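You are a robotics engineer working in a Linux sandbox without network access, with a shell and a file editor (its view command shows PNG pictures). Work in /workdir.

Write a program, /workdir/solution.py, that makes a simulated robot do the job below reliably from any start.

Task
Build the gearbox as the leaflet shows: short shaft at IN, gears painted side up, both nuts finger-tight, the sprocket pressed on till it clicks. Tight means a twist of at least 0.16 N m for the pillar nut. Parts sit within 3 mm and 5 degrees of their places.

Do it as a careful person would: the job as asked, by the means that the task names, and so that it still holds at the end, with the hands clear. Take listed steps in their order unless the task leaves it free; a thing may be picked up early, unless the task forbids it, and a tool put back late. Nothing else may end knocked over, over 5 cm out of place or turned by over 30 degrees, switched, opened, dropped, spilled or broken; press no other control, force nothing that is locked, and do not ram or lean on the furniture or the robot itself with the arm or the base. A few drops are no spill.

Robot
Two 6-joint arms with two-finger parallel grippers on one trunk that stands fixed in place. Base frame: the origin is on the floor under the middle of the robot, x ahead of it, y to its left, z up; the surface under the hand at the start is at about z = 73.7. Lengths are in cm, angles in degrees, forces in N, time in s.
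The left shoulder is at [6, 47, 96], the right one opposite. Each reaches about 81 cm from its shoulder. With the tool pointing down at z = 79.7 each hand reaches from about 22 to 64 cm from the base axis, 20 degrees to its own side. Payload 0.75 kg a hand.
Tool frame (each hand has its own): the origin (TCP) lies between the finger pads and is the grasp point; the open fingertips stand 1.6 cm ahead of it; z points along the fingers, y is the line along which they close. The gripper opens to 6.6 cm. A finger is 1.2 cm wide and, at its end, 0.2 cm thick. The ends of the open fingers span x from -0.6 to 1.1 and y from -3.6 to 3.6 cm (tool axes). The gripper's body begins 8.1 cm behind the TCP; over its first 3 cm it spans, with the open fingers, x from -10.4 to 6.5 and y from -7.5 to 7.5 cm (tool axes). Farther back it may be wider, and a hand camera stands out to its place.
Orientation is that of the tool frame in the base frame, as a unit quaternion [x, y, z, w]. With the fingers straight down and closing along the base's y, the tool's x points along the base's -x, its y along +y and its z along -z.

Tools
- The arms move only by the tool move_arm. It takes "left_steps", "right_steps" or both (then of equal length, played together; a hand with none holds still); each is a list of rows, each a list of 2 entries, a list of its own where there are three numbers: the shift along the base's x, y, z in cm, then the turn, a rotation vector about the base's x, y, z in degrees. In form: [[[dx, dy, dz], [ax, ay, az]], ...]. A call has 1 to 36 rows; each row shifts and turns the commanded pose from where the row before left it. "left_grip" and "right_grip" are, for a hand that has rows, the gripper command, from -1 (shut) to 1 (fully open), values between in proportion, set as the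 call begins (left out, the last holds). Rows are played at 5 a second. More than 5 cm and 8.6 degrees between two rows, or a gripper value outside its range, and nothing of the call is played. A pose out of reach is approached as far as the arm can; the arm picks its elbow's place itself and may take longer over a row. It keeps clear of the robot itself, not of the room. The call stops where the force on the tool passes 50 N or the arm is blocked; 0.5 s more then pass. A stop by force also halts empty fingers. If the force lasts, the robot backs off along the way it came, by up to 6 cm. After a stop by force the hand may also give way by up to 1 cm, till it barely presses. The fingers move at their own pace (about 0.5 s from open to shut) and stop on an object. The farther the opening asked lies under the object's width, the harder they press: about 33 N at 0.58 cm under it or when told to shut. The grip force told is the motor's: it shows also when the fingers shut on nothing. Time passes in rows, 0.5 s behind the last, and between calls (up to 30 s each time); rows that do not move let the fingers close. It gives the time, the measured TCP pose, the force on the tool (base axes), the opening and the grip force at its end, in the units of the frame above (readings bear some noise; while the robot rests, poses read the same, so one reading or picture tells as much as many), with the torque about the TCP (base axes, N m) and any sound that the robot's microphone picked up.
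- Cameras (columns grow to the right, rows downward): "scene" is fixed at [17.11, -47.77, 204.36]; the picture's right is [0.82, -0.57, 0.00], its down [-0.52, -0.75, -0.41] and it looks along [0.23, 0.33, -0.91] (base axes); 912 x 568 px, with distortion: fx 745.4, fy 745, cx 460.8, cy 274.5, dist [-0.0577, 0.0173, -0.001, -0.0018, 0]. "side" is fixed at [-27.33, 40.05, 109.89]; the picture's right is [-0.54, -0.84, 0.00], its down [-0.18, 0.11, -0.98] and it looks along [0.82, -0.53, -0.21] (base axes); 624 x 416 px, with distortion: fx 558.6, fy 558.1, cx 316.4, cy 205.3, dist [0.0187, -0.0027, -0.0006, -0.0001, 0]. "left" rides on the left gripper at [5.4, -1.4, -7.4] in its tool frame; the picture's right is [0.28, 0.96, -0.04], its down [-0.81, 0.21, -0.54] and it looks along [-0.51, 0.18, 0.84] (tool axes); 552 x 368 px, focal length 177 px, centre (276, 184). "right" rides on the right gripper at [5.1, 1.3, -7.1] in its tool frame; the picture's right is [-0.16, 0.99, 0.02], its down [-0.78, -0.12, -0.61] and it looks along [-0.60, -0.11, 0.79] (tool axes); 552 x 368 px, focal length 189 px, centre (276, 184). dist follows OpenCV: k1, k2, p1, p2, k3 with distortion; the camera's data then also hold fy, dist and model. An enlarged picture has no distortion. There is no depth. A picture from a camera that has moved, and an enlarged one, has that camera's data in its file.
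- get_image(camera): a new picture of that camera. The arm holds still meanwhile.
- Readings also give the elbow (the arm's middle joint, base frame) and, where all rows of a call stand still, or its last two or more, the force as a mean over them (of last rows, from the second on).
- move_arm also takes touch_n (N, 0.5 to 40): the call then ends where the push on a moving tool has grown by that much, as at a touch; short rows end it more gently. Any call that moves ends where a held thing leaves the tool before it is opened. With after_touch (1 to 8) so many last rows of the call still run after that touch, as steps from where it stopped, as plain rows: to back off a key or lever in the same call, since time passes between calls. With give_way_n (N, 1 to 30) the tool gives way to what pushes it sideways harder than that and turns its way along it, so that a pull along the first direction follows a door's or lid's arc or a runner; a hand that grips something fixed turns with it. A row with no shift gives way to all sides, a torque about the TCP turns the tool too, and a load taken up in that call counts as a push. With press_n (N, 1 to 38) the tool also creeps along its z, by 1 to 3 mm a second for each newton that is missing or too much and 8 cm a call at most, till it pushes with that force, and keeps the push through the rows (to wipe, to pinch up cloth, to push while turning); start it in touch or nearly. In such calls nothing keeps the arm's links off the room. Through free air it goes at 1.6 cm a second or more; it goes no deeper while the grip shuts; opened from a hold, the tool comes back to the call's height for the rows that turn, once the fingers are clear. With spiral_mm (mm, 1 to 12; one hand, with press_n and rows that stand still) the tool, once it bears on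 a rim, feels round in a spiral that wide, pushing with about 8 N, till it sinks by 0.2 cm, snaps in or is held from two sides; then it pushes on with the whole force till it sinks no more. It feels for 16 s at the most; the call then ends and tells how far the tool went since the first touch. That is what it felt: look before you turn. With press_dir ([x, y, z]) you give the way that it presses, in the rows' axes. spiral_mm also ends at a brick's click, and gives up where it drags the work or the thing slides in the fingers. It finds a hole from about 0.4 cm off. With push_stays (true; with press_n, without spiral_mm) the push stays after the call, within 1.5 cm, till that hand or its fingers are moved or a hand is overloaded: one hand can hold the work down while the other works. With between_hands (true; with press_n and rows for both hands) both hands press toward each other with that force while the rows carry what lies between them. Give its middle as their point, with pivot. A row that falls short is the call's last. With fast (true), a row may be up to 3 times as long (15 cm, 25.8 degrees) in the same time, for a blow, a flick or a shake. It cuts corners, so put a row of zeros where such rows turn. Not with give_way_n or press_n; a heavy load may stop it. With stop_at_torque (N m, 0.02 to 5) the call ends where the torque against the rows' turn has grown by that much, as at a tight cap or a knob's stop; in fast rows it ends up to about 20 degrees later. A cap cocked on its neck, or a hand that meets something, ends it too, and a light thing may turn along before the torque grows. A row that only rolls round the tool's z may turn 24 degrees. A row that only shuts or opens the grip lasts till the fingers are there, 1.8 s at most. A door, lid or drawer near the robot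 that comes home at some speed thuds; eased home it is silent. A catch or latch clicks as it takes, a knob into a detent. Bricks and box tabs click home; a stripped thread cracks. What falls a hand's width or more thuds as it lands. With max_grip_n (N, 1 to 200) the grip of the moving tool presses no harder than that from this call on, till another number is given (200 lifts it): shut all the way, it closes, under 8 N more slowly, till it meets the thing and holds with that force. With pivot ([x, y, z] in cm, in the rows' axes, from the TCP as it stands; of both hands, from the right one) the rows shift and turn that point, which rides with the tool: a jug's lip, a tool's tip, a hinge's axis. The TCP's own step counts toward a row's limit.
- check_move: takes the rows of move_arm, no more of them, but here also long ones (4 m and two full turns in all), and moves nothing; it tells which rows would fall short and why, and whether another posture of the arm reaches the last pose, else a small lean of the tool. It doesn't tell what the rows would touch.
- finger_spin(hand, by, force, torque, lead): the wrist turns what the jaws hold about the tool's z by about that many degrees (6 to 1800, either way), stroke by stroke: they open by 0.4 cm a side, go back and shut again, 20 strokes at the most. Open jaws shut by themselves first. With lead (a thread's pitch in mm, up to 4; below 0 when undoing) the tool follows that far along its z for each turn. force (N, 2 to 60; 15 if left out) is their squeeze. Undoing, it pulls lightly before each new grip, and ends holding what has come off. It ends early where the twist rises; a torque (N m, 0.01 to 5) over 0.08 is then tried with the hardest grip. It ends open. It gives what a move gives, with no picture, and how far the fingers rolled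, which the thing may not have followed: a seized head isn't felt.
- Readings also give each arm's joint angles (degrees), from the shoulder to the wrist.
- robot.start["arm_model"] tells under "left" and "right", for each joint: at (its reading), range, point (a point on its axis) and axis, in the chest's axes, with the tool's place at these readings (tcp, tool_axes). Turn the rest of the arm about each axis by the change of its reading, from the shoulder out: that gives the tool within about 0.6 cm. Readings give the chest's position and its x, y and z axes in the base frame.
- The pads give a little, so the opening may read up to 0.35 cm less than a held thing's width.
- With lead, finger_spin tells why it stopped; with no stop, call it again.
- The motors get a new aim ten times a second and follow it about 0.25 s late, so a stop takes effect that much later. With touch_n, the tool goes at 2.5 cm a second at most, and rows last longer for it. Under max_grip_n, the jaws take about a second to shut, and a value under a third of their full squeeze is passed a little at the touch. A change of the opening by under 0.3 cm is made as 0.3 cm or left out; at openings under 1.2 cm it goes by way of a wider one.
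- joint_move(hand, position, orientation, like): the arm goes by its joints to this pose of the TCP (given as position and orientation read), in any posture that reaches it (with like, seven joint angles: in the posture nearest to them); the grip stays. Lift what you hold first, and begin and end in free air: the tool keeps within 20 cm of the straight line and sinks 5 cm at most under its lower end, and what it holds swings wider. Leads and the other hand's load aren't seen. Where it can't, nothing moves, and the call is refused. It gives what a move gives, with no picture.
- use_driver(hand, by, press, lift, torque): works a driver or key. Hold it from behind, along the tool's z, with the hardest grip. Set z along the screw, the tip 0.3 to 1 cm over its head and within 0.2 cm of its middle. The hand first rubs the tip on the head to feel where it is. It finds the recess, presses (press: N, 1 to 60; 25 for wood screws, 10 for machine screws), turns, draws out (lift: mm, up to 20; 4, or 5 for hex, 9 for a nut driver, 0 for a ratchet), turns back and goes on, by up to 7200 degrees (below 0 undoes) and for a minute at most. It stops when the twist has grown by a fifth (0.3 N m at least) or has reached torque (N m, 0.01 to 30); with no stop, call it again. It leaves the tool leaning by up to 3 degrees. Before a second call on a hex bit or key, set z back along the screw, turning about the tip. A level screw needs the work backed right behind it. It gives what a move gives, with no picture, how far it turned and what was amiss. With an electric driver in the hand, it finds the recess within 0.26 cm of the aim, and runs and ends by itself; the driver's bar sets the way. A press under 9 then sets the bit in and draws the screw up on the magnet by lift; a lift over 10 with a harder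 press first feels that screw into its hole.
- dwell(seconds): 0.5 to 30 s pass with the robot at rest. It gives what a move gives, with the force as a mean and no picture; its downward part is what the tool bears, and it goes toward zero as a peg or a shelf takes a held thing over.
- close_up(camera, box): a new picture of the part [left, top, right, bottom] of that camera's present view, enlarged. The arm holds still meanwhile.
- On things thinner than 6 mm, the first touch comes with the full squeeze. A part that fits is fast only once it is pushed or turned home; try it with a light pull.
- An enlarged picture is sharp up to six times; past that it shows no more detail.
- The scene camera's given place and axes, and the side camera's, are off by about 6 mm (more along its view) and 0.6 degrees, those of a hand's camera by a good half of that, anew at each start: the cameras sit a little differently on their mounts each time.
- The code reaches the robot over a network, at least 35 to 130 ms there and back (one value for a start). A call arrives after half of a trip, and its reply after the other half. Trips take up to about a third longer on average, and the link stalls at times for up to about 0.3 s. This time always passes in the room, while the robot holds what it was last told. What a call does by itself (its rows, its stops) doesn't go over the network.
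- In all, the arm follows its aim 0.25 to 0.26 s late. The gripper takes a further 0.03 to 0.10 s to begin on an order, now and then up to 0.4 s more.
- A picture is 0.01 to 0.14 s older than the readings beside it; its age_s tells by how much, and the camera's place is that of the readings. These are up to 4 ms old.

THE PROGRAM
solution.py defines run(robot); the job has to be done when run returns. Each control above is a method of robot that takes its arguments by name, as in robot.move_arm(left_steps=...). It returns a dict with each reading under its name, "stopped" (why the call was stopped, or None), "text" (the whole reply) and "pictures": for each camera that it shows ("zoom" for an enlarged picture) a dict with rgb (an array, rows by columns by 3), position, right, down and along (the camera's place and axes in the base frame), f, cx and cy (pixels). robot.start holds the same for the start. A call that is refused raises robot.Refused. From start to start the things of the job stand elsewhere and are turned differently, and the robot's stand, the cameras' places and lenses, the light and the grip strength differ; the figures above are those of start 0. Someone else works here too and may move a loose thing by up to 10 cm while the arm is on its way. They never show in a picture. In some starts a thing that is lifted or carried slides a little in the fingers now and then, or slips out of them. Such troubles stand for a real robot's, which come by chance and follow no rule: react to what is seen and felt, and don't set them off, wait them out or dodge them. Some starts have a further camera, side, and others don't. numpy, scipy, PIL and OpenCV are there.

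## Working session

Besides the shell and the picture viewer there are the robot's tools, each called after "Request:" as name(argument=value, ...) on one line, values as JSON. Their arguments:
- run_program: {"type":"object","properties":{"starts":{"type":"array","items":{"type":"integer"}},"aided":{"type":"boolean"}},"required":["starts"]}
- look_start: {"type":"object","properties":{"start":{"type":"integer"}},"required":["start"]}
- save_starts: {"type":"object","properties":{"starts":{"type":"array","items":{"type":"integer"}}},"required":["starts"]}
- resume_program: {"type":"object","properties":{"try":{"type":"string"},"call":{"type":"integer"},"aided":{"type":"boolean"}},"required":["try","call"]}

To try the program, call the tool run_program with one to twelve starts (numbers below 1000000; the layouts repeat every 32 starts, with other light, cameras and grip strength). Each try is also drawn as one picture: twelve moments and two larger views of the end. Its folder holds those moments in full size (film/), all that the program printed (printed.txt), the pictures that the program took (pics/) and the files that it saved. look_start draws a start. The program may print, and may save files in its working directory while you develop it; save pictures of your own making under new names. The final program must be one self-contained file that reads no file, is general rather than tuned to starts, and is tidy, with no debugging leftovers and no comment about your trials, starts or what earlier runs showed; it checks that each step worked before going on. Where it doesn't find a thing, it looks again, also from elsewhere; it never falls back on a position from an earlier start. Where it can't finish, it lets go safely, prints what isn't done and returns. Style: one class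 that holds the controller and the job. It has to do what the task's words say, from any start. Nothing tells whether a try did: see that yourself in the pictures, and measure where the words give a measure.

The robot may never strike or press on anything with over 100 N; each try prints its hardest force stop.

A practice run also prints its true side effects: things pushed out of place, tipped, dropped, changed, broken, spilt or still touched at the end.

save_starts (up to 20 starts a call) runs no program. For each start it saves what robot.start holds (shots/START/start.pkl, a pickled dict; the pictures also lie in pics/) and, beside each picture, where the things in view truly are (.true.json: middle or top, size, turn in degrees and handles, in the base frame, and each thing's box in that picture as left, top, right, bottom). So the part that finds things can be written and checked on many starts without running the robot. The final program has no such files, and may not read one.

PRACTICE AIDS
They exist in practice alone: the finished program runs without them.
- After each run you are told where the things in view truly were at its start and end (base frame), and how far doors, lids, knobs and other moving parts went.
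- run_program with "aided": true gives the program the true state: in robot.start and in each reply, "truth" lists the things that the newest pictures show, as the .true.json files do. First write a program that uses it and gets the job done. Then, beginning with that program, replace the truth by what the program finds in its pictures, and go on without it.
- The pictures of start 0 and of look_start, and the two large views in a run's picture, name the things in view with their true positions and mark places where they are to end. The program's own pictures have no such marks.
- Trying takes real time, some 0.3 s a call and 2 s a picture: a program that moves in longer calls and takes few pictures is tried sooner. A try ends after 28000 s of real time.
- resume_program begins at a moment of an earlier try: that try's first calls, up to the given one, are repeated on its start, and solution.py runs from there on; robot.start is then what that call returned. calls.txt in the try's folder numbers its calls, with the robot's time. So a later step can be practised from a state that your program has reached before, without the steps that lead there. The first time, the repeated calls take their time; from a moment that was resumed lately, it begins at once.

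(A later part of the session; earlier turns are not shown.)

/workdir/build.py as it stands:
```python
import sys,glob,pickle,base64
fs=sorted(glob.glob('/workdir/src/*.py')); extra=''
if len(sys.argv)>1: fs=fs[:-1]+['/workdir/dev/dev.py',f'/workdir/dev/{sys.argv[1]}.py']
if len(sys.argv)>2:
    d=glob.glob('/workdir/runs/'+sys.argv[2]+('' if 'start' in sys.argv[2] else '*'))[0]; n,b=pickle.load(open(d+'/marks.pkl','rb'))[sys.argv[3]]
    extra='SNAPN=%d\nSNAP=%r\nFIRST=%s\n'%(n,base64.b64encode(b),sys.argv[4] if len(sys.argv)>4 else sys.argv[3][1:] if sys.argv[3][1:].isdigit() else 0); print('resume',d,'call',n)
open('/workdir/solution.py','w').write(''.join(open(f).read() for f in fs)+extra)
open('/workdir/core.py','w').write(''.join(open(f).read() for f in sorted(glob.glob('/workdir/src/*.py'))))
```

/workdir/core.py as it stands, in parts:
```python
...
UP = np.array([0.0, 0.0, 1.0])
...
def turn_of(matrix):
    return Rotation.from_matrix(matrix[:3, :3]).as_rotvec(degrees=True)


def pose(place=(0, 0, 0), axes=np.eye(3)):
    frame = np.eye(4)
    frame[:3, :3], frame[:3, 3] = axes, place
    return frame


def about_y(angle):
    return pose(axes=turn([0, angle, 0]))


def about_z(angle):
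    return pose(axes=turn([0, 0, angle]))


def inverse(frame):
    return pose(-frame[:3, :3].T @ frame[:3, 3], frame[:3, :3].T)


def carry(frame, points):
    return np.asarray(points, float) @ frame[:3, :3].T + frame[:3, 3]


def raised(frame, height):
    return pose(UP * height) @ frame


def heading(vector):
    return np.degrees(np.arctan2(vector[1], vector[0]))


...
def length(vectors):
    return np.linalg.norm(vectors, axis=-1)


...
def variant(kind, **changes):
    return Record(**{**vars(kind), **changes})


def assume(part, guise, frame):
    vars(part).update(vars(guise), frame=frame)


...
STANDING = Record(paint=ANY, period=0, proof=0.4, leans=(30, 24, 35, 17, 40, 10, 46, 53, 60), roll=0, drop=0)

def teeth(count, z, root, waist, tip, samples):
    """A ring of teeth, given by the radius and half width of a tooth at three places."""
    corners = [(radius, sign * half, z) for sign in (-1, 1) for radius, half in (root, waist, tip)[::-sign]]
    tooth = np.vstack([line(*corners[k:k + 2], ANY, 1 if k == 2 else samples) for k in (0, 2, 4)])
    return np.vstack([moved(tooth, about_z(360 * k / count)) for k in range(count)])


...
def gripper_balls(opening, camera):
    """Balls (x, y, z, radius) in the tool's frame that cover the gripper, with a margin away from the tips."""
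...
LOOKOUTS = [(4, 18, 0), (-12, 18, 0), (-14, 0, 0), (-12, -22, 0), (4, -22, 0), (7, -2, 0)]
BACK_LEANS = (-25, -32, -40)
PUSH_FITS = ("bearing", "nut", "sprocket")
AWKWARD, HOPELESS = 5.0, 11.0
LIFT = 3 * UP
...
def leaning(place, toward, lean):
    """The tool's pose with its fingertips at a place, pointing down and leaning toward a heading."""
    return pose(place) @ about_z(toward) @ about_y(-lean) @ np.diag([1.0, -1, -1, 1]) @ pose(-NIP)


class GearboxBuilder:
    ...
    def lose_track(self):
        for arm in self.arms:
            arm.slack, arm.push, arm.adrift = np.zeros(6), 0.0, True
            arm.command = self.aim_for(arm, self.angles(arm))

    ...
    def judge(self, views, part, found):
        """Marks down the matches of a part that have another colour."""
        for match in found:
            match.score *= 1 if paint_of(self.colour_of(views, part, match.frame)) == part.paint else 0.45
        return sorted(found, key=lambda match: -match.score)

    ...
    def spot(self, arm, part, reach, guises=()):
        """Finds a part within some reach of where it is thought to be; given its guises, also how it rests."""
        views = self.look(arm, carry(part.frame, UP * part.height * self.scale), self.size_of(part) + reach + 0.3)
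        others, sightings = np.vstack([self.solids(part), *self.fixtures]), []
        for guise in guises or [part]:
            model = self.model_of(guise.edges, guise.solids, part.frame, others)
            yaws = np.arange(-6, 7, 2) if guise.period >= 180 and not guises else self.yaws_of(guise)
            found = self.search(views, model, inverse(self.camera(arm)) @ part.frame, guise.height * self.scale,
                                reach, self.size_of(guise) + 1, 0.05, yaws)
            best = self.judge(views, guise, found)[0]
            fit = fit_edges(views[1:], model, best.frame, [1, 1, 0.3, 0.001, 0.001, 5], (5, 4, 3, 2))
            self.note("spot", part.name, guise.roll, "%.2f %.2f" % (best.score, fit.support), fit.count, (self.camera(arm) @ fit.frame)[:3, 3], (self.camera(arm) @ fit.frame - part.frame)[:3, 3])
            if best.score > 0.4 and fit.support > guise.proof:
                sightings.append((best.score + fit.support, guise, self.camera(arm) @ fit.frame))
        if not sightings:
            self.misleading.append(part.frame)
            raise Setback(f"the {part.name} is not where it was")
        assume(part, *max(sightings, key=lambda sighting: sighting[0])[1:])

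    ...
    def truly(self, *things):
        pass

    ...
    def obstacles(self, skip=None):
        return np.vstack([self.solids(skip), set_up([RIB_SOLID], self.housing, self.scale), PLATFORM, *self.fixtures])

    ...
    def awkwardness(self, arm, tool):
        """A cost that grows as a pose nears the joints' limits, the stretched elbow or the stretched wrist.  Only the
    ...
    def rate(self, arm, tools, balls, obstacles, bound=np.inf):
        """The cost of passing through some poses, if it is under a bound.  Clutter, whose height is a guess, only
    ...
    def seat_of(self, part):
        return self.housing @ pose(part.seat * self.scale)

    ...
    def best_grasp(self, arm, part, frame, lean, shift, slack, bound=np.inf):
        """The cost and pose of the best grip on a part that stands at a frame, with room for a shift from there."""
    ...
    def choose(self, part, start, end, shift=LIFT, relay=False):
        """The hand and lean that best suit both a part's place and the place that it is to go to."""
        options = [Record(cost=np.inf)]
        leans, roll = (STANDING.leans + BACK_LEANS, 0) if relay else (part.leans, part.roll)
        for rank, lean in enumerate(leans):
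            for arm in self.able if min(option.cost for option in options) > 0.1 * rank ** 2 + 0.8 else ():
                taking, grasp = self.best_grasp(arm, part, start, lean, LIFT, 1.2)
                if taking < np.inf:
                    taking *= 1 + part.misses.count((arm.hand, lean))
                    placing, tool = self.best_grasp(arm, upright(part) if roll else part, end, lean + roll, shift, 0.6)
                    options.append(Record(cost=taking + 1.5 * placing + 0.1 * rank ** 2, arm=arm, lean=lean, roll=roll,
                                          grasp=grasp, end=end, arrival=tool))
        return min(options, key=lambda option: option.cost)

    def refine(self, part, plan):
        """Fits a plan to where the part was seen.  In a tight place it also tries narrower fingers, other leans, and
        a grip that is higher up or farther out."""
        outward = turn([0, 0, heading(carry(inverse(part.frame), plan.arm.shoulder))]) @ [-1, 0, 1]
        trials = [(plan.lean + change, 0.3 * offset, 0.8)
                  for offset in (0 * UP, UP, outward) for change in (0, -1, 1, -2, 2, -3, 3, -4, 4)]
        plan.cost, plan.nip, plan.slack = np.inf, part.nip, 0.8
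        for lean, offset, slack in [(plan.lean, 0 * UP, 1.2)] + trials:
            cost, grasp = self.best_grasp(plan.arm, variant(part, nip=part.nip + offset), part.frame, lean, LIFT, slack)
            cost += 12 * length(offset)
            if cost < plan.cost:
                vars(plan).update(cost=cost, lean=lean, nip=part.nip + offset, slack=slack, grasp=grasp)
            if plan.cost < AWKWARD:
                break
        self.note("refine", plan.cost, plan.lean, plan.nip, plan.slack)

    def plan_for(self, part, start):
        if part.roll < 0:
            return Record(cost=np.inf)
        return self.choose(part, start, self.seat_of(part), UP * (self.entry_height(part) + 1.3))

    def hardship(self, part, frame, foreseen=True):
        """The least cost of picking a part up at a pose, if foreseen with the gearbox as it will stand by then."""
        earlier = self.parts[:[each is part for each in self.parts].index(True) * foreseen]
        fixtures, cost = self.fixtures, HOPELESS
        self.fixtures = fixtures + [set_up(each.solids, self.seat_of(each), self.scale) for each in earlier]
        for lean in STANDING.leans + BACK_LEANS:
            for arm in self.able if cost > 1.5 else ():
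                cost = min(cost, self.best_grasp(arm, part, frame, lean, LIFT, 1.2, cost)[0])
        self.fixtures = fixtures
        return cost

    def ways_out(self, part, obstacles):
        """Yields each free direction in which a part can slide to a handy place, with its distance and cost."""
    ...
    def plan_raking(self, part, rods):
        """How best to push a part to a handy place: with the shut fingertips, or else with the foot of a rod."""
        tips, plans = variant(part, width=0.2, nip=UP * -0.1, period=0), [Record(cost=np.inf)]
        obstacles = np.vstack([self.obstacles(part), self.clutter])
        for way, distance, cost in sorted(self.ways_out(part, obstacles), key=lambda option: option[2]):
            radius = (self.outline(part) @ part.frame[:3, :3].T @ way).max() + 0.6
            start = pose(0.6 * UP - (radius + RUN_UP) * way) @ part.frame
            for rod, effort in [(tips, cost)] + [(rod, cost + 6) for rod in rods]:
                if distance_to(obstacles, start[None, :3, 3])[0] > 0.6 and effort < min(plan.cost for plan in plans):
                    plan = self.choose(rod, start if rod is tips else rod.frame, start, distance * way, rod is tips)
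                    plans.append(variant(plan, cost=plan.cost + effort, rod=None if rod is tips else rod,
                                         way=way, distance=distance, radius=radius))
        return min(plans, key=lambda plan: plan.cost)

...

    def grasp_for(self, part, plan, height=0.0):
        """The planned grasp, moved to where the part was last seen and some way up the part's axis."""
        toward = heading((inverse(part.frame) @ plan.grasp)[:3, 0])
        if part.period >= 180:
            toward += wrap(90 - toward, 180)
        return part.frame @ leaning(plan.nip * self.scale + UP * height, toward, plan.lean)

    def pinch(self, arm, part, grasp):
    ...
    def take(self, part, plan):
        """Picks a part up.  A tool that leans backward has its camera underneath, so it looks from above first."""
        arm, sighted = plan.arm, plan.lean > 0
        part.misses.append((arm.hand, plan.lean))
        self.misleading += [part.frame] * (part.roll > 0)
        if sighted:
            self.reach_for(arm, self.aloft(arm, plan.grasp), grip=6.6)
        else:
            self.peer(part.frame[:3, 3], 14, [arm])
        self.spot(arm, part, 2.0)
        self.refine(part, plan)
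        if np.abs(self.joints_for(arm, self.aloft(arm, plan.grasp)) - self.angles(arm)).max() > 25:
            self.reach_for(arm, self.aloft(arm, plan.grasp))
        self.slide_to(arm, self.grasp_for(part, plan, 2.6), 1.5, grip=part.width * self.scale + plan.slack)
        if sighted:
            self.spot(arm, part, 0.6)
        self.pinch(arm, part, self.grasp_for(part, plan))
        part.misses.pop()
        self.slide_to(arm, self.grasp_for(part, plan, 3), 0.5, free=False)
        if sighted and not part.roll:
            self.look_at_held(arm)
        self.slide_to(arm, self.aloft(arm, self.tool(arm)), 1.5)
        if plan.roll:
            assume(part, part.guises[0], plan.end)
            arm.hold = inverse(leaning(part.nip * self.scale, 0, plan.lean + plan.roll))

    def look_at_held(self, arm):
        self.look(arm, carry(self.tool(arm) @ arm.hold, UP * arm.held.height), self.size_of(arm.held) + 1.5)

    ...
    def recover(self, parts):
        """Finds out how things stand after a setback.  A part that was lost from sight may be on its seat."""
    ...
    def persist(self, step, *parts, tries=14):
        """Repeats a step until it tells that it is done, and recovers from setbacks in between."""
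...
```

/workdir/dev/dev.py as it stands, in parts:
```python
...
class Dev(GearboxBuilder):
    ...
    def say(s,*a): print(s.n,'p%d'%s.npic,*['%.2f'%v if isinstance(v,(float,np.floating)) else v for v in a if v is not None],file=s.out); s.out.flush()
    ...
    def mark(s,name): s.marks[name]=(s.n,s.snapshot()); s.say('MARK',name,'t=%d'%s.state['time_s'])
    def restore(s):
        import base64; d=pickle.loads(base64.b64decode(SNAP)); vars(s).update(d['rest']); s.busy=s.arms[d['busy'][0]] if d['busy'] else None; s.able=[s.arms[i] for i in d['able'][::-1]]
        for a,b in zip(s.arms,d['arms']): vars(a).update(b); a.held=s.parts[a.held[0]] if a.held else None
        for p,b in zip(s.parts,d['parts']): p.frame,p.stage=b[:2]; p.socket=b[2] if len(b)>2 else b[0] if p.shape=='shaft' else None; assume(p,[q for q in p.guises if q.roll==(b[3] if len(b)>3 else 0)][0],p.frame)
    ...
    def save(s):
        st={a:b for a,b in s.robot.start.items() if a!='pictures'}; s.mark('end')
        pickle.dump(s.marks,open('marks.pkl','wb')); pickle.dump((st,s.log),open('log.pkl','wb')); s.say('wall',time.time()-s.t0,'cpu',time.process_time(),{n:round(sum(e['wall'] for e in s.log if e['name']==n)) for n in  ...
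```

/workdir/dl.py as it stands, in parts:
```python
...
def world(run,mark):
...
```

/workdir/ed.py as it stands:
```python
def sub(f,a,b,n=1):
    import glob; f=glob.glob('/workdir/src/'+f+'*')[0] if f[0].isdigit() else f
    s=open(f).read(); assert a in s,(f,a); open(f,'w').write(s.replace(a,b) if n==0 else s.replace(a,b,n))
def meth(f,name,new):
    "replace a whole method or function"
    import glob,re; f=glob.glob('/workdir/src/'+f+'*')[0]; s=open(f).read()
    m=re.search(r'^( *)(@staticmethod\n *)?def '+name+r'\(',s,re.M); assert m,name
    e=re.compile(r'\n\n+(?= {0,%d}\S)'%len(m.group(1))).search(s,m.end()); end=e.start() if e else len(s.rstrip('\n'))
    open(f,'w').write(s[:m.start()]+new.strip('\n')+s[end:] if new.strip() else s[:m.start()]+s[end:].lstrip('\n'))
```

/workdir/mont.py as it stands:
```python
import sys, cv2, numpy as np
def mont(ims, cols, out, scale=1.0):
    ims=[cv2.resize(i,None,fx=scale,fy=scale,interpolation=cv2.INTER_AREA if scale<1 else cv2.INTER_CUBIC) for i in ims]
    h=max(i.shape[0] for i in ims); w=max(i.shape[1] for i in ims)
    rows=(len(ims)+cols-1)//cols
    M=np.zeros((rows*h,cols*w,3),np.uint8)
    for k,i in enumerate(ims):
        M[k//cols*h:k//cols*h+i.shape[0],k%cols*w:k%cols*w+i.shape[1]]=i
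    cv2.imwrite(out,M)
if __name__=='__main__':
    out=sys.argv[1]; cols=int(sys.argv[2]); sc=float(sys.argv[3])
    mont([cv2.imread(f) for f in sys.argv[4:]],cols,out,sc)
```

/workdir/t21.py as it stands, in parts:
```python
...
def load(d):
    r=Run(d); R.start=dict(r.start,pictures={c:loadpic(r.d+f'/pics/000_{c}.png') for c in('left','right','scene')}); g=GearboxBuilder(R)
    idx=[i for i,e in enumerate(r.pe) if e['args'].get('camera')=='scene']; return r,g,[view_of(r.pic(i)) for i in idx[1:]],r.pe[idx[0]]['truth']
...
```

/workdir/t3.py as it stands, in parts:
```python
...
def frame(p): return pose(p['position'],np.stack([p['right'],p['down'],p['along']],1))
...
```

```bash
cd /workdir && grep -v -E "housing (left|right)|learn|travel" runs/035_start14/out.txt | cut -c1-200 | sed -n '20,90p'
```

```text
70 p46 found sprocket 0 0.83 TRUE [ 0.2 -0.4  0.2] y-118 t0
70 p46 MARK prep t=128
70 p46 MARK p0 t=128
70 p46 ===== short shaft left 24 1.4
73 p48 spot short shaft 0 0.67 0.79 113 [63.23 22.46 74.22] [-0.01 -0.03 -0.1 ]
73 p48 refine 0.37 24 [0.   0.   6.75] 1.20
76 p50 spot short shaft 0 0.69 0.67 106 [63.23 22.47 74.31] [-0.    0.01  0.09]
78 p50 at grasp [-0.03  0.06 -0.01] [-0.11 -0.08  0.05  0.22 -0.05 -0.2 ]
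79 p50 gripped 1.05 1.17
82 p52 hold 0.60 0.73 171 [0.02 0.01 0.03] [-0.18  1.32 -0.14] [-0.18  1.32 -0.14] TRUE [ 0.4 -0.6  0.3] y-104 t1
87 p54 hold 0.78 0.77 170 [ 0. -0.  0.] [0.02 0.03 0.16] [0.07 0.04 0.05] TRUE [ 0.1 -0.5  0.1] y-133 t1
90 p56 hold 0.76 0.76 170 [-0.    0.    0.01] [ 0.   -0.    0.02] [ 0.01 -0.    0.01] TRUE [ 0.1 -0.5  0.2] y-133 t1
90 p56 lined [ 0.   -0.03  0.47] [-0.03 -0.21 -0.07]
91 p56 entered [-0.01 -0.05 -0.99] TRUE [ 0.1 -0.4  0.2] y-134 t1
92 p56 down [ 0.01 -0.05  0.04]
97 p58 seen short shaft 0.92 113 [ 0.01 -0.   -0.06] TRUE [ 0.2 -0.5  0.2] y-134 t0
97 p58 MARK p1 t=177
97 p58 ===== long shaft left 30 1.0
100 p60 spot long shaft 0 0.82 0.85 114 [62.15 17.15 74.28] [ 0.04 -0.   -0.04]
100 p60 refine 0.33 30 [0.   0.   8.35] 1.20
103 p62 spot long shaft 0 0.87 0.75 108 [62.17 17.16 74.42] [0.01 0.   0.14]
104 p62 at grasp [ 0.11  0.06 -0.07] [-0.21 -0.24  0.43  0.36 -0.38 -0.34]
105 p62 gripped 1.05 1.17
108 p64 hold 0.71 0.76 138 [-0.01 -0.02  0.03] [0.02 0.03 0.24] [-0.31  1.22 -0.32] TRUE [ 0.3 -0.7  0.2] y-102 t0
109 p64 REPLY stopped in row 5 (left hand): the held thing left the tool; the commanded pose is now the measured one []
109 p64 SETBACK stopped in row 5 (left hand): the held thing left the tool; the commanded pose is now the measured one
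109 p64 MARK safe109 t=188
115 p66 seen long shaft 0.10 115 [-0.29  0.18  1.96] TRUE [14.3  8.9 -6.9] y-178 t93
134 p81 found large red gear 0 0.97 TRUE [-0.1 -0.3  0.1] y50 t0
134 p81 found bearing 0 0.97 TRUE [-0.3 -0.3  0.2] y-77 t0
134 p81 found large yellow gear 0 0.97 TRUE [-0.2 -0.3  0.1] y-132 t0
134 p81 found bearing 0 0.97 TRUE [ 0.2 -0.4  0.2] y-22 t0
134 p81 found small yellow gear 0 0.97 TRUE [ 0.  -0.6  0.1] y-23 t0
134 p81 found small red gear 0 0.96 TRUE [ 0.3 -0.5  0.1] y-54 t0
134 p81 found large blue gear 0 0.96 TRUE [ 0.  -0.3  0.1] y123 t0
134 p81 found small blue gear 0 0.96 TRUE [ 0.5 -0.5  0.1] y-107 t0
134 p81 found nut 0 0.92 TRUE [ 0.5 -0.4  0.1] y52 t0
134 p81 found plate 0 0.92 TRUE [ 0.2 -0.2  0.1] y-108 t0
134 p81 found nut 0 0.90 TRUE [ 0.1 -0.5  0.1] y33 t0
134 p81 found sprocket 0 0.82 TRUE [ 0.2 -0.4  0.2] y-118 t0
138 p83 in socket 0.28 120 [  1.01 -40.29   0.37] [0.38 0.03 1.61]
138 p83 SETBACK the long shaft is not in its socket
138 p83 MARK safe138 t=255
156 p98 found bearing 0 0.97 TRUE [ 0.2 -0.4  0.2] y-22 t0
156 p98 found bearing 0 0.97 TRUE [-0.3 -0.3  0.2] y-77 t0
156 p98 found large yellow gear 0 0.97 TRUE [-0.2 -0.3  0.1] y-132 t0
156 p98 found large red gear 0 0.97 TRUE [-0.1 -0.3  0.1] y50 t0
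156 p98 found small yellow gear 0 0.97 TRUE [-0.1 -0.5  0.1] y-23 t0
156 p98 found large blue gear 0 0.96 TRUE [ 0.  -0.3  0.1] y123 t0
156 p98 found small red gear 0 0.96 TRUE [ 0.3 -0.5  0.1] y-54 t0
156 p98 found small blue gear 0 0.96 TRUE [ 0.5 -0.5  0.1] y-107 t0
156 p98 found plate 0 0.92 TRUE [ 0.2 -0.2  0.1] y-108 t0
156 p98 found nut 0 0.92 TRUE [ 0.5 -0.4  0.1] y52 t0
156 p98 found nut 0 0.90 TRUE [ 0.1 -0.5  0.1] y33 t0
156 p98 found sprocket 0 0.83 TRUE [ 0.2 -0.4  0.2] y-118 t0
156 p98 found long shaft 93 0.71 TRUE [ 0.2 -0.7  0.6] y-178 t93
160 p100 spot long shaft 0 0.42 0.22 114 [65.17 13.45 74.1 ] [-0.37  2.53  0.  ]
160 p100 spot long shaft 93 0.65 0.88 72 [65.45 10.78 73.58] [-0.09 -0.14 -0.52]
163 p102 spot long shaft 93 0.82 0.92 72 [65.53 10.73 73.48] [ 0.08 -0.05 -0.09]
163 p102 SETBACK the long shaft is out of reach
163 p102 MARK safe163 t=315
181 p117 found large yellow gear 0 0.97 TRUE [-0.2 -0.3  0.1] y-132 t0
181 p117 found bearing 0 0.97 TRUE [-0.3 -0.3  0.2] y-77 t0
181 p117 found large red gear 0 0.97 TRUE [-0.1 -0.3  0.1] y50 t0
181 p117 found bearing 0 0.97 TRUE [ 0.2 -0.4  0.2] y-22 t0
181 p117 found small yellow gear 0 0.96 TRUE [ 0.  -0.6  0.1] y-23 t0
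181 p117 found large blue gear 0 0.96 TRUE [ 0.  -0.3  0.1] y123 t0
181 p117 found small red gear 0 0.96 TRUE [ 0.3 -0.5  0.1] y-54 t0
181 p117 found small blue gear 0 0.96 TRUE [ 0.5 -0.5  0.1] y-107 t0
181 p117 found plate 0 0.92 TRUE [ 0.2 -0.2  0.1] y-108 t0
181 p117 found nut 0 0.92 TRUE [ 0.5 -0.4  0.1] y52 t0
```

```bash
cd /workdir && ls runs/035_start14 runs/035_start14/film | head -40; cat dl.py; cat ed.py; cat t48.py
```

```text
runs/035_start14:
calls.txt
film
film.png
log.pkl
marks.pkl
out.txt
pics
printed.txt
solution.py

runs/035_start14/film:
00_0s.png
01_24s.png
02_74s.png
03_102s.png
04_181s.png
05_252s.png
06_369s.png
07_452s.png
08_604s.png
09_696s.png
10_837s.png
11_879s.png
# offline helpers
import json,glob,pickle,numpy as np,cv2,os
from scipy.spatial.transform import Rotation as Rot
np.set_printoptions(precision=2,suppress=True,linewidth=200)
def start(s): return pickle.load(open(f'/workdir/shots/{s}/start.pkl','rb'))
def truth(s):
    T={}
    for c in ['scene','left','right','side']:
        try: j=json.load(open(f'/workdir/shots/{s}/pics/000_{c}.true.json'))
        except: continue
        for t in j['things']: T[(t['name'],tuple(t['centre']))]=t
    return list(T.values())
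def loadpic(f):
    p=json.load(open(f[:-4]+'.json')); p['rgb']=cv2.imread(f)[:,:,::-1].copy()
    for k in('position','right','down','along'): p[k]=np.array(p[k])
    return p
def proj(p,P):
    d=np.asarray(P,float)-p['position']; z=d@p['along']; x=d@p['right']/z; y=d@p['down']/z
    if 'dist' in p:
        k1,k2,p1,p2,k3=p['dist']; r=x*x+y*y; k=1+k1*r+k2*r*r+k3*r**3
        x,y=x*k+2*p1*x*y+p2*(r+2*x*x),y*k+p1*(r+2*y*y)+2*p2*x*y
    return np.stack([p['cx']+p['f']*x,p['cy']+p.get('fy',p['f'])*y],-1)
def ortho(p,x0,x1,y0,y1,z,res):
    xs=np.arange(x1,x0,-res); ys=np.arange(y1,y0,-res)
    X,Y=np.meshgrid(xs,ys,indexing='ij'); uv=proj(p,np.stack([X,Y,0*X+z],-1)).astype(np.float32)-0.5
    return cv2.remap(p['rgb'],uv[...,0],uv[...,1],cv2.INTER_LINEAR)
def plot(series,out,W=1400,H=130,names=None):
    M=np.full((H*len(series),W,3),255,np.uint8)
    for k,S in enumerate(series):
        S=np.atleast_2d(np.array(S,float)); lo,hi=np.nanmin(S),np.nanmax(S)
        for s,c in zip(S,[(200,0,0),(0,0,200),(0,150,0),(0,0,0)]):
            P=np.stack([np.linspace(60,W-5,len(s)),H*k+H-8-(s-lo)/(hi-lo+1e-9)*(H-16)],1).astype(np.int32)
            cv2.polylines(M,[P],False,c,1,cv2.LINE_AA)
            for p in P: cv2.circle(M,tuple(map(int,p)),2,c,-1)
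        cv2.putText(M,'%.2f'%hi,(2,H*k+14),0,.4,(0,0,0)); cv2.putText(M,'%.2f'%lo,(2,H*k+H-5),0,.4,(0,0,0)); M[H*k]=150
        if names: cv2.putText(M,names[k],(2,H*k+H//2),0,.45,(0,0,0))
    cv2.imwrite(out,M)
class Run:
    def __init__(s,d):
        s.d=d if os.path.exists(d) else glob.glob('/workdir/runs/'+d+'*')[0]
        s.start,s.log=pickle.load(open(s.d+'/log.pkl','rb'))
        s.files=sorted([f for f in glob.glob(s.d+'/pics/*.png') if not os.path.basename(f).startswith('000')],key=lambda f:int(os.path.basename(f).split('_')[0]))
        s.pe=[e for e in s.log if 'pic' in e]; s.files=s.files[-len(s.pe):]
    def pic(s,i): return loadpic(s.files[i])
from mont import mont
def overlay(view,rows,frame,k=1,img=None,col=(0,0,255)):
    import core
    if img is None: img=cv2.resize(np.clip(view.image[:,:,::-1],0,255).astype(np.uint8),None,fx=k,fy=k,interpolation=cv2.INTER_CUBIC)
    px,n,_=core.draw_model(view,rows,frame)
    for p in px: cv2.circle(img,tuple(int(v) for v in np.round(((p+.5)*k-.5)*16)),14,col,-1,cv2.LINE_AA,4)
    return img
def world(run,mark):
    import core
    r=Run(run); d=pickle.loads(pickle.load(open(r.d+'/marks.pkl','rb'))[mark][1])
    class R: Refused=KeyError
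    f=lambda c:loadpic(sorted(glob.glob(r.d+f'/pics/*_{c}.png'))[0]); R.start=dict(r.start,pictures={c:f(c) for c in('left','right','scene')}); g=core.GearboxBuilder(R)
    vars(g).update(d['rest']); g.able=[g.arms[i] for i in d.get('able',[0,1])[::-1]]
    for a,b in zip(g.arms,d['arms']): vars(a).update(b); a.held=g.parts[a.held[0]] if a.held else None
    for p,b in zip(g.parts,d['parts']): p.frame,p.stage=b[:2]; p.socket=b[2] if len(b)>2 else b[0] if p.shape=='shaft' else None; vars(p).update(vars([q for q in p.guises if q.roll==(b[3] if len(b)>3 else 0)][0]))
    def replay(i):
        g.k=i
        def call(name,**k):
            e=r.pe[g.k]; p=r.pic(g.k); g.k+=1; g.state=e['state']; return dict(pictures={c:p for c in('left','right','zoom','scene')})
        g.call=call; g.state=r.pe[i]['state']
    g.replay=replay; g.note=print
    return r,g
def at_pic(r,g,i,after=True):
    "builder state as it was just after (or before) the look that starts with picture i"
    e=next(x for x in r.pe[i+after:] if x.get('snap')); d=pickle.loads(e['snap']); vars(g).update(d['rest'])
    for a,b in zip(g.arms,d['arms']): vars(a).update(b); a.held=g.parts[a.held[0]] if a.held else None
    for p,b in zip(g.parts,d['parts']): p.frame,p.stage=b[:2]; p.socket=b[2] if len(b)>2 else b[0] if p.shape=='shaft' else None; vars(p).update(vars([q for q in p.guises if q.roll==(b[3] if len(b)>3 else 0)][0]))
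    g.replay(i); return g.arms[r.pe[i]['args']['camera']=='right']
def sub(f,a,b,n=1):
    import glob; f=glob.glob('/workdir/src/'+f+'*')[0] if f[0].isdigit() else f
    s=open(f).read(); assert a in s,(f,a); open(f,'w').write(s.replace(a,b) if n==0 else s.replace(a,b,n))
def meth(f,name,new):
    "replace a whole method or function"
    import glob,re; f=glob.glob('/workdir/src/'+f+'*')[0]; s=open(f).read()
    m=re.search(r'^( *)(@staticmethod\n *)?def '+name+r'\(',s,re.M); assert m,name
    e=re.compile(r'\n\n+(?= {0,%d}\S)'%len(m.group(1))).search(s,m.end()); end=e.start() if e else len(s.rstrip('\n'))
    open(f,'w').write(s[:m.start()]+new.strip('\n')+s[end:] if new.strip() else s[:m.start()]+s[end:].lstrip('\n'))
import dl,core,numpy as np,sys,time,pickle
from core import *
L=pickle.load(open('tmp/layouts.pkl','rb')); L[14]=('026_start14','p0'); L[7]=('023_start7','p0')
for s in sorted(L)[int(sys.argv[1])::2]:
  r,g=dl.world(*L[s]); t=time.time()
  for q in g.parts[:2]: q.frame,q.stage=g.seat_of(q),'fitted'
  for p in g.parts[2:]:
    if p.frame is None: continue
    h=g.hardship(p,p.frame)
    if h>4:
      print(s,p.name,(inverse(g.housing)@p.frame)[:2,3].round(),'%.0f %.0f'%(g.hardship(p,p.frame,False),h),round(time.time()-t),flush=True)
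    if h>9:
      t=time.time(); a=g.plan_raking(p,g.parts[1:2]); print('   rake',round(a.cost,1),a.cost<np.inf and (a.arm.hand,a.lean,a.rod and a.rod.name,a.way,a.distance),round(time.time()-t),flush=True)
```

View /workdir/runs/035_start14/film.png

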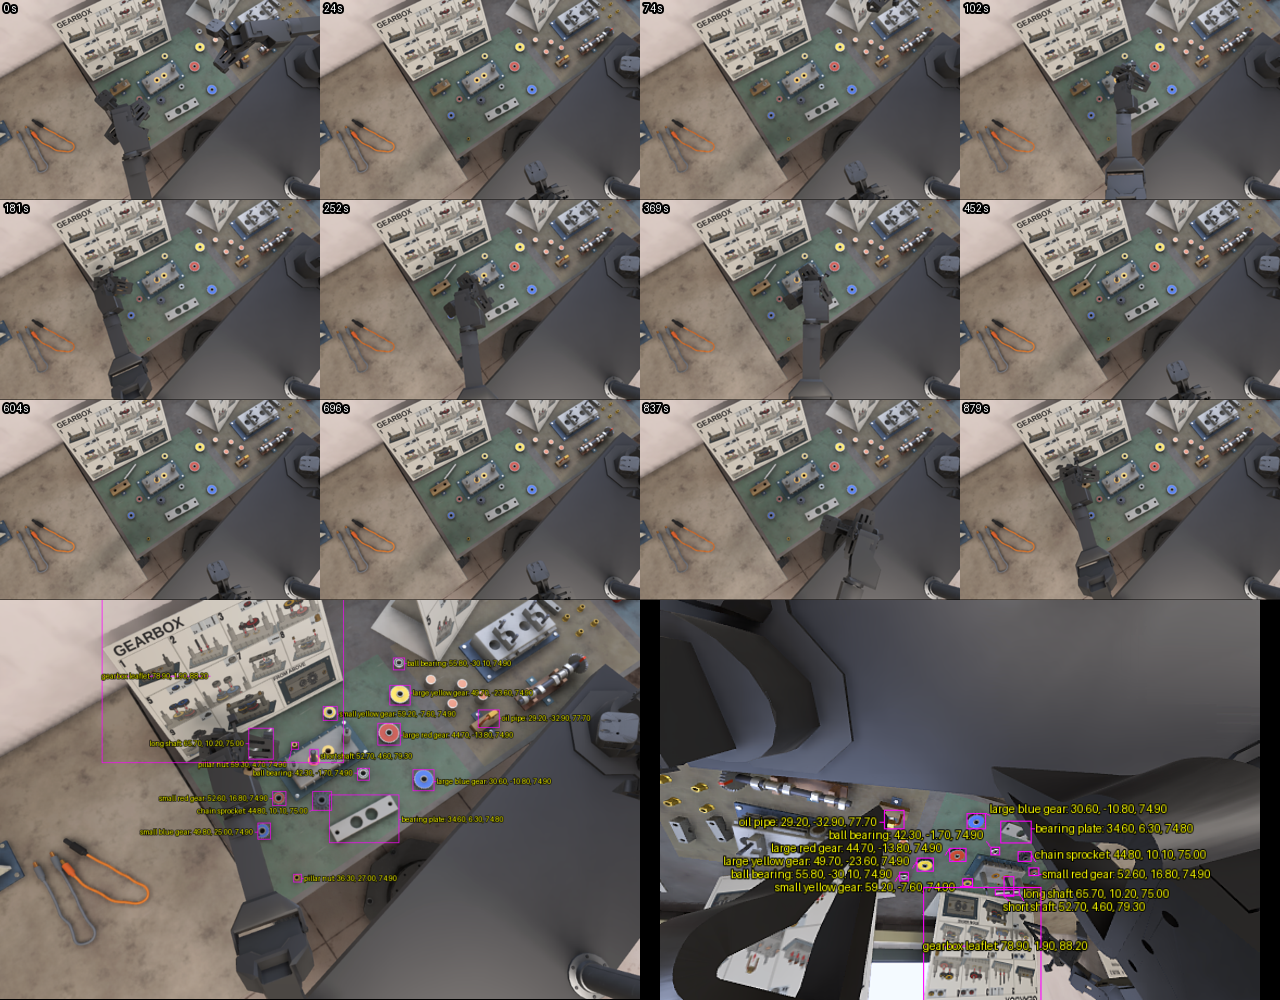

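```bash
cd /workdir && python3 build.py >/dev/null; cat > t50.py <<'E'
import dl,core,numpy as np,sys,time,pickle
from core import *
r,g=dl.world('035_start14','safe163'); p=g.parts[1]
print(p.roll,p.frame[:3,3],heading(p.frame[:3,1]),p.nip,p.height,(inverse(g.housing)@p.frame)[:3,3])
for flip in (0,180):
  for y in (3.3,0,-1.5,-4):
    q=variant(p,nip=np.array([0,y*(1 if not flip else -1),p.nip[2]]))
    print(flip,y,[(l,round(min(g.best_grasp(a,q,p.frame@about_z(flip),l,LIFT,1.2)[0] for a in g.able),1)) for l in (-60,-50,-40,-25,0,17,30,40,46,53,60)])
obs=np.vstack([g.obstacles(p),g.clutter])
print(list(g.ways_out(p,obs)))
E
python3 t50.py
```

```text
93 [65.53 10.73 73.48] -78.59627114834352 [0.   3.33 0.44] 0.69 [11.63 10.21 -0.61]
0 3.3 [(-60, np.float64(inf)), (-50, np.float64(inf)), (-40, np.float64(inf)), (-25, np.float64(inf)), (0, np.float64(inf)), (17, np.float64(inf)), (30, np.float64(inf)), (40, np.float64(inf)), (46, np.float64(inf)), (53, np.float64(inf)), (60, np.float64(inf))]
0 0 [(-60, np.float64(inf)), (-50, np.float64(inf)), (-40, np.float64(inf)), (-25, np.float64(inf)), (0, np.float64(inf)), (17, np.float64(inf)), (30, np.float64(inf)), (40, np.float64(inf)), (46, np.float64(inf)), (53, np.float64(inf)), (60, np.float64(inf))]
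0 -1.5 [(-60, np.float64(inf)), (-50, np.float64(inf)), (-40, np.float64(inf)), (-25, np.float64(inf)), (0, np.float64(inf)), (17, np.float64(inf)), (30, np.float64(inf)), (40, np.float64(inf)), (46, np.float64(inf)), (53, np.float64(inf)), (60, np.float64(inf))]
0 -4 [(-60, np.float64(inf)), (-50, np.float64(inf)), (-40, np.float64(inf)), (-25, np.float64(inf)), (0, np.float64(inf)), (17, np.float64(inf)), (30, np.float64(inf)), (40, np.float64(inf)), (46, np.float64(inf)), (53, np.float64(inf)), (60, np.float64(inf))]
180 3.3 [(-60, np.float64(inf)), (-50, np.float64(inf)), (-40, np.float64(inf)), (-25, np.float64(inf)), (0, np.float64(inf)), (17, np.float64(inf)), (30, np.float64(inf)), (40, np.float64(inf)), (46, np.float64(inf)), (53, np.float64(inf)), (60, np.float64(inf))]
180 0 [(-60, np.float64(inf)), (-50, np.float64(inf)), (-40, np.float64(inf)), (-25, np.float64(inf)), (0, np.float64(inf)), (17, np.float64(inf)), (30, np.float64(inf)), (40, np.float64(inf)), (46, np.float64(inf)), (53, np.float64(inf)), (60, np.float64(inf))]
180 -1.5 [(-60, np.float64(inf)), (-50, np.float64(inf)), (-40, np.float64(inf)), (-25, np.float64(inf)), (0, np.float64(inf)), (17, np.float64(inf)), (30, np.float64(inf)), (40, np.float64(inf)), (46, np.float64(inf)), (53, np.float64(inf)), (60, np.float64(inf))]
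180 -4 [(-60, np.float64(inf)), (-50, np.float64(inf)), (-40, np.float64(inf)), (-25, np.float64(inf)), (0, np.float64(inf)), (17, np.float64(inf)), (30, np.float64(inf)), (40, np.float64(inf)), (46, np.float64(inf)), (53, np.float64(inf)), (60, np.float64(inf))]
[]
```

```bash
cd /workdir && cp -r src tmp/src_v7 && cat > /tmp/e.py <<'E'
import sys; sys.path.insert(0,'/workdir')
from ed import *
meth('50','best_grasp','''
    def grasps(self, part, lean):
        """The ways to grip a part with a lean, in its own frame, each with a cost.  They differ by a turn about the
        part's axis, which is level if the part lies on its side."""
        nip, axis = part.nip * self.scale, pose(UP * part.height * self.scale)
        if part.roll > 0:
            return [(axis @ about_y(bank) @ inverse(axis) @ leaning(nip, 90, lean), (bank / 20) ** 2)
                    for bank in range(-36, 37, 9)]
        return [(leaning(nip, toward, lean), 0) for toward in range(90, 450, 180 if part.period == 180 else 5)]

    def best_grasp(self, arm, part, frame, lean, shift, slack, bound=np.inf):
        """The cost and pose of the best grip on a part that stands at a frame, with room for a shift from there."""
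        width = part.width * self.scale
        balls = np.vstack([gripper_balls(opening, arm.mount[:3, 3]) for opening in (width, min(6.6, width + slack))])
        obstacles = self.obstacles(part)
        tools, extras = zip(*[(frame @ grasp, extra) for grasp, extra in self.grasps(part, lean)])
        costs = np.full(len(tools), np.inf)
        for ease, index in sorted((self.awkwardness(arm, tool), index) for index, tool in enumerate(tools)):
            if ease < min(bound, *costs):
                poses = [pose(share * shift) @ tools[index] for share in (0, 0.5, 1)]
                costs[index] = extras[index] + self.rate(arm, poses, balls, obstacles, min(bound, *costs))
        return costs.min(), tools[costs.argmin()]
''')
sub('50','''        options = [Record(cost=np.inf)]
        leans, roll = (STANDING.leans + BACK_LEANS, 0) if relay else (part.leans, part.roll)
        for rank, lean in enumerate(leans):''','''        options = [Record(cost=np.inf)]
        part, roll = (as_load(part), 0) if relay else (part, part.roll)
        for rank, lean in enumerate(part.leans):''')
sub('50','''grasp=grasp, end=end, arrival=tool))''','''nip=part.nip, grasp=grasp, end=end, arrival=tool))''')
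sub('50','''        plan.cost, plan.nip, plan.slack = np.inf, part.nip, 0.8
''','''        plan.cost, plan.slack, nip = np.inf, 0.8, plan.nip
''')
sub('50','variant(part, nip=part.nip + offset), part.frame','variant(part, nip=nip + offset), part.frame')
sub('50','nip=part.nip + offset, slack','nip=nip + offset, slack')
sub('50','''        fixtures, cost = self.fixtures, HOPELESS
''','''        fixtures, cost, load = self.fixtures, HOPELESS, as_load(part)
''')
sub('50','''        for lean in STANDING.leans + BACK_LEANS:
            for arm in self.able if cost > 1.5 else ():
                cost = min(cost, self.best_grasp(arm, part,''','''        for lean in load.leans:
            for arm in self.able if cost > 1.5 else ():
                cost = min(cost, self.best_grasp(arm, load,''')
sub('50','nip=UP * -0.1, period=0)','nip=UP * -0.1, period=0, roll=0)')
sub('40','BACK_LEANS = (-25, -32, -40)\n','')
sub('30','''def teeth(''','''def as_load(part):
    """A part that is only moved on the table: it is taken by its middle, and the tool may also lean backward."""
    return variant(part, nip=part.nip * UP, leans=STANDING.leans + (-25, -32, -40))


def teeth(''')
meth('60','grasp_for','''
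    def grasp_for(self, part, plan, height=0.0):
        """The planned grasp, moved to where the part was last seen and some way up from there."""
        grasps = self.grasps(variant(part, nip=plan.nip), plan.lean)
        return min((part.frame @ raised(grasp, height) for grasp, _ in grasps),
                   key=lambda tool: length(turn_of(tool @ inverse(plan.grasp))))
''')
sub('60','''        if plan.roll:
            assume(part, part.guises[0], plan.end)
            arm.hold = inverse(leaning(part.nip * self.scale, 0, plan.lean + plan.roll))
''','''        if plan.roll:
            assume(part, part.guises[0], plan.end)
            arm.hold = inverse(leaning(part.nip * self.scale, 0, plan.lean + plan.roll))
        elif part.roll > 0:
            arm.hold = inverse(leaning(plan.nip * self.scale, 90, plan.lean))
''')
sub('45','''[1, 1, 0.3, 0.001, 0.001, 5], (5, 4, 3, 2))''','''freedom, (5, 4, 3, 2))''')
sub('45','''            best = self.judge(views, guise, found)[0]
''','''            best = self.judge(views, guise, found)[0]
            freedom = [1, 1, 0.01 if guise.roll > 0 and reach > 1 else 0.3, 0.001, 0.001, 5]
''')
E
python3 /tmp/e.py && python3 build.py && cat > t50.py <<'E'
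import dl,core,numpy as np,sys,time,pickle
from core import *
r,g=dl.world('035_start14','safe163'); p=g.parts[1]; p.frame[2,3]=g.housing[2,3]
t=time.time(); print(g.hardship(p,p.frame),time.time()-t); a=g.plan_for(p,p.frame); print(a.cost, a.cost<np.inf and (a.arm.hand,a.lean,turn_of(inverse(p.frame)@a.grasp@inverse(leaning(p.nip,90,a.lean)))),time.time()-t)
for x,y in ((11,10),(13,18),(12,26),(10,0),(14,5),(2,22)):
  print(x,y,round(length((carry(g.housing,(x,y,0))-g.arms[0].shoulder)[:2])),[round(float(g.hardship(p,g.housing@pose((x,y,0))@about_z(yaw)))) for yaw in range(0,360,20)])
E
python3 t50.py
```

```text
10.030927714992417 0.09688687324523926
inf False 0.12008213996887207
11 10 69 [11, 7, 7, 4, 5, 4, 4, 11, 11, 9, 7, 4, 5, 4, 6, 11, 11, 11]
13 18 69 [11, 11, 11, 4, 2, 2, 11, 11, 11, 11, 11, 11, 3, 7, 4, 11, 11, 11]
12 26 66 [5, 3, 2, 2, 2, 1, 1, 2, 5, 3, 3, 1, 1, 1, 2, 2, 3, 3]
10 0 72 [11, 11, 11, 11, 11, 11, 11, 11, 11, 11, 11, 11, 11, 11, 11, 11, 11, 11]
14 5 74 [11, 11, 11, 11, 11, 11, 11, 11, 11, 11, 11, 11, 11, 11, 11, 11, 11, 11]
2 22 57 [1, 1, 1, 1, 1, 0, 0, 1, 1, 1, 0, 0, 1, 1, 1, 1, 1, 1]
```

```bash
cd /workdir && cat > dev/cock1.py <<'E'
def run(robot):
    x=Dev(robot)
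    try:
        x.restore(); x.lose_track(); x.busy=x.arms[0]; a,b=x.parts[:2]; a.frame,a.stage=x.seat_of(a),'fitted'; b.frame=None; b.stage='loose'; x.arms[0].held=None
        x.novelty=lambda *a:0.7
        x.recover([b]); x.persist(x.install,b,tries=5)
        x.mark('shafts')
        for p in x.parts[2:]:
            F=p.frame; x.persist(x.bring_forward,p,x.parts[1],tries=5)
            if length((F-p.frame)[:2,3])>1: x.say('AFTER',p.name,p.frame[:3,3],x.truly(p,p.frame),x.hardship(p,p.frame))
    except Exception: traceback.print_exc()
    x.save()
E
python3 build.py cock1 035_start14 safe109
```

```text
resume /workdir/runs/035_start14 call 109
```

Request:
resume_program(try="035_start14", call=109, aided=true)

```text
start 14: the program ran to its end; ended at 623 s after 191 calls; force stops 0; side effects: none; picture: runs/036_start14/film.png
truly, at the start (base frame, cm): short shaft middle [63.6, 21.9, 78.7], turned -102.0 degrees; long shaft middle [62.4, 16.6, 79.5], turned -102.0 degrees; small red gear middle [52.6, 16.8, 74.9], turned -54.0 degrees; large red gear middle [44.7, -13.8, 74.9], turned 50.0 degrees; large yellow gear middle [49.7, -23.6, 74.9], turned -132.0 degrees; small yellow gear middle [59.2, -7.6, 74.9], turned -23.0 degrees; small blue gear middle [49.8, 25.0, 74.9], turned -107.0 degrees; large blue gear middle [30.6, -10.8, 74.9], turned 123.0 degrees; ball bearing middle [55.8, -30.1, 74.9], turned -77.0 degrees; ball bearing middle [42.3, -1.7, 74.9], turned -22.0 degrees; bearing plate middle [34.6, 6.3, 74.8], turned -108.0 degrees; pillar nut middle [36.3, 27.0, 74.9], turned 52.0 degrees; pillar nut middle [59.3, 4.7, 74.9], turned 33.0 degrees; chain sprocket middle [44.8, 10.1, 75.0], turned -118.0 degrees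; oil pipe middle [29.2, -32.9, 77.7], turned -102.0 degrees; tappet bucket middle [38.3, -30.1, 75.6], turned -76.0 degrees
truly, at the end (base frame, cm): short shaft middle [52.7, 4.6, 79.3], turned -134.0 degrees; long shaft middle [51.8, 0.6, 80.1], turned 64.0 degrees; small red gear middle [52.6, 16.8, 74.9], turned -54.0 degrees; large red gear middle [44.7, -13.8, 74.9], turned 50.0 degrees; large yellow gear middle [49.7, -23.6, 74.9], turned -132.0 degrees; small yellow gear middle [60.2, -8.5, 74.9], turned -28.0 degrees; small blue gear middle [49.8, 25.0, 74.9], turned -107.0 degrees; large blue gear middle [30.6, -10.8, 74.9], turned 123.0 degrees; ball bearing middle [55.8, -30.1, 74.9], turned -77.0 degrees; ball bearing middle [42.3, -1.7, 74.9], turned -22.0 degrees; bearing plate middle [34.6, 6.3, 74.8], turned -108.0 degrees; pillar nut middle [36.3, 27.0, 74.9], turned 52.0 degrees; pillar nut middle [60.9, 0.5, 74.9], turned 9.0 degrees; chain sprocket middle [44.8, 10.1, 75.0], turned -118.0 degrees; oil pipe middle [29.2, -32.9, 77.7], turned -102.0 degrees; tappet bucket middle [34.2, -37.2, 75.6], turned -72.0 degrees
```

```bash
cd /workdir && cat runs/036_start14/printed.txt; grep -v -E "housing (left|right)|learn|travel|found" runs/036_start14/out.txt | cut -c1-200
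```

```text
112 p3 MARK safe112 t=188
118 p5 seen long shaft 0.09 116 [-0.29  0.19  1.95] TRUE [14.3  8.9 -6.9] y-178 t93
137 p20 MARK p1 t=213
141 p22 in socket 0.28 120 [ -4.92 -40.41   0.05] [ 0.37 -0.    1.6 ]
141 p22 SETBACK the long shaft is not in its socket
141 p22 MARK safe141 t=254
163 p39 spot long shaft 0 0.40 0.22 113 [65.14 13.4  74.09] [-0.39  2.48 -0.02]
163 p39 spot long shaft 93 0.67 0.75 72 [65.45 10.81 74.11] [-0.08 -0.11 -0.  ]
163 p39 relay long shaft left 30 0 10.9 [ 37.17 -12.22  74.1 ]
166 p41 spot long shaft 93 0.75 0.72 78 [65.49 10.76 74.11] [ 0.03 -0.05 -0.  ]
166 p41 refine 5.54 27 [0.   0.   0.44] 0.80
169 p43 spot long shaft 93 0.69 0.72 64 [65.47 10.89 74.07] [-0.02  0.13 -0.03]
175 p43 at grasp [ 0.07 -0.13  0.28] [ 0.   -0.49 -0.09  0.15 -0.34  0.14]
176 p43 gripped 1.02 1.17
189 p45 spot long shaft 0 0.48 0.27 116 [ 34.12 -12.29  73.87] [-3.05 -0.06 -0.22]
189 p45 spot long shaft 93 0.68 0.67 75 [ 37.09 -12.7   74.09] [-0.08 -0.47 -0.  ]
189 p45 ===== long shaft right -46 2.1
192 p47 spot long shaft 93 0.71 0.69 75 [ 37.11 -12.64  74.09] [ 0.02  0.05 -0.  ]
192 p47 refine 1.16 -46 [0.   3.33 0.44] 1.20
201 p47 at grasp [0.06 0.06 0.13] [-0.12 -0.24  0.08  0.45  0.54 -0.23]
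202 p47 gripped 1.05 1.17
209 p49 hold 0.23 0.83 129 [-0.22  0.   -0.06] [-0.06  0.11 -0.11] [-0.06  0.11 -0.11] TRUE [ 0.1 -0.3  0.1] y61 t0
212 p51 hold 0.81 0.69 134 [0. 0. 0.] [0.   0.01 0.04] [-0.12 -1.06  0.02] TRUE [ 0.1 -0.4  0.1] y62 t1
214 p51 lined [-0.01 -0.02  0.15] [-0.13  0.15 -0.11]
215 p51 entered [ 0.2   0.2  -0.61] TRUE [ 0.  -0.5  0.1] y62 t2
217 p51 push 2 [0.06 0.06 0.02] [4.7, 3.4, -2.2] 1.05 TRUE [ 0.1 -0.4  0.1] y63 t1
218 p51 down [0.08 0.08 0.01]
223 p53 seen long shaft 0.82 114 [ 0.01 -0.01 -0.05] TRUE [ 0.1 -0.5  0.2] y63 t0
223 p53 MARK shafts t=414
229 p55 spot nut 0 0.95 1.00 97 [59.14  5.18 74.11] [-0.1  -0.01  0.01]
229 p55 rake nut left 46 long shaft [-0.2  -0.98  0.  ] 14.00 24.74 [59.14  5.18 74.11]
232 p57 spot long shaft 0 0.79 0.77 115 [51.71  1.09 75.01] [ 0.04  0.03 -0.05]
232 p57 refine 0.53 46 [0.   0.   8.35] 1.20
235 p59 spot long shaft 0 0.74 0.67 115 [51.69  1.11 75.05] [-0.02  0.01  0.04]
236 p59 at grasp [-0.09 -0.   -0.08] [-0.02 -0.1   0.07  0.15 -0.3  -0.11]
237 p59 gripped 1.05 1.17
240 p61 hold 0.86 0.88 146 [-0.   -0.03 -0.04] [0.03 0.11 0.86] [0.15 0.78 0.26] TRUE [ 0.  -0.6  0.1] y64 t0
244 p63 hold 0.75 0.78 148 [ 0.    0.   -0.01] [-0.01  0.08 -0.23] [-0.25  0.74 -0.44] TRUE [ 0.1 -0.7  0.1] y84 t1
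247 p63 raking [-0.06 -0.15  0.13]
258 p63 raked [-0.06  0.06 -0.25]
263 p65 hold 0.71 0.52 138 [-0.07 -0.03 -0.13] [0.03 0.05 0.66] [ 2.   -5.87  3.67] TRUE [ 0.1 -1.1  0.1] y64 t6
266 p67 hold 0.73 0.87 144 [0.12 0.03 0.19] [-0.19  5.88 -0.34] [-0.19  5.88 -0.34] TRUE [ 0.1 -0.5  0.1] y64 t6
267 p67 lined [0.05 0.04 0.2 ] [ 0.12 -0.13 -0.04]
268 p67 entered [ 0.13  0.01 -0.75] TRUE [ 0.  -0.5  0.1] y65 t1
270 p67 push 2 [ 0.17 -0.02  0.08] [9.9, -6.9, -1.2] 1.05 TRUE [ 0.1 -0.5  0.1] y64 t1
271 p67 down [0.07 0.04 0.05]
276 p69 seen long shaft 0.82 115 [ 0.   -0.04 -0.03] TRUE [ 0.1 -0.5  0.2] y64 t0
281 p71 spot nut 0 0.18 0.13 97 [59.49 -7.98 74.13] [3.18 0.55 0.02]
281 p71 spot nut -90 0.26 0.17 72 [59.54 -7.87 74.12] [3.23 0.66 0.01]
281 p71 spot nut 93 0.23 0.12 41 [59.41 -8.42 74.11] [ 3.09  0.11 -0.  ]
281 p71 SETBACK the nut is not where it was
281 p71 MARK safe281 t=602
300 p86 AFTER nut [35.85 27.44 74.08] TRUE [ 0.5 -0.4  0.1] y52 t0 0.25
300 p86 MARK end t=621
300 p86 wall 506.58 cpu 122.11 {'move_arm': 338, 'joint_move': 1, 'get_image': 10, 'close_up': 34}
```

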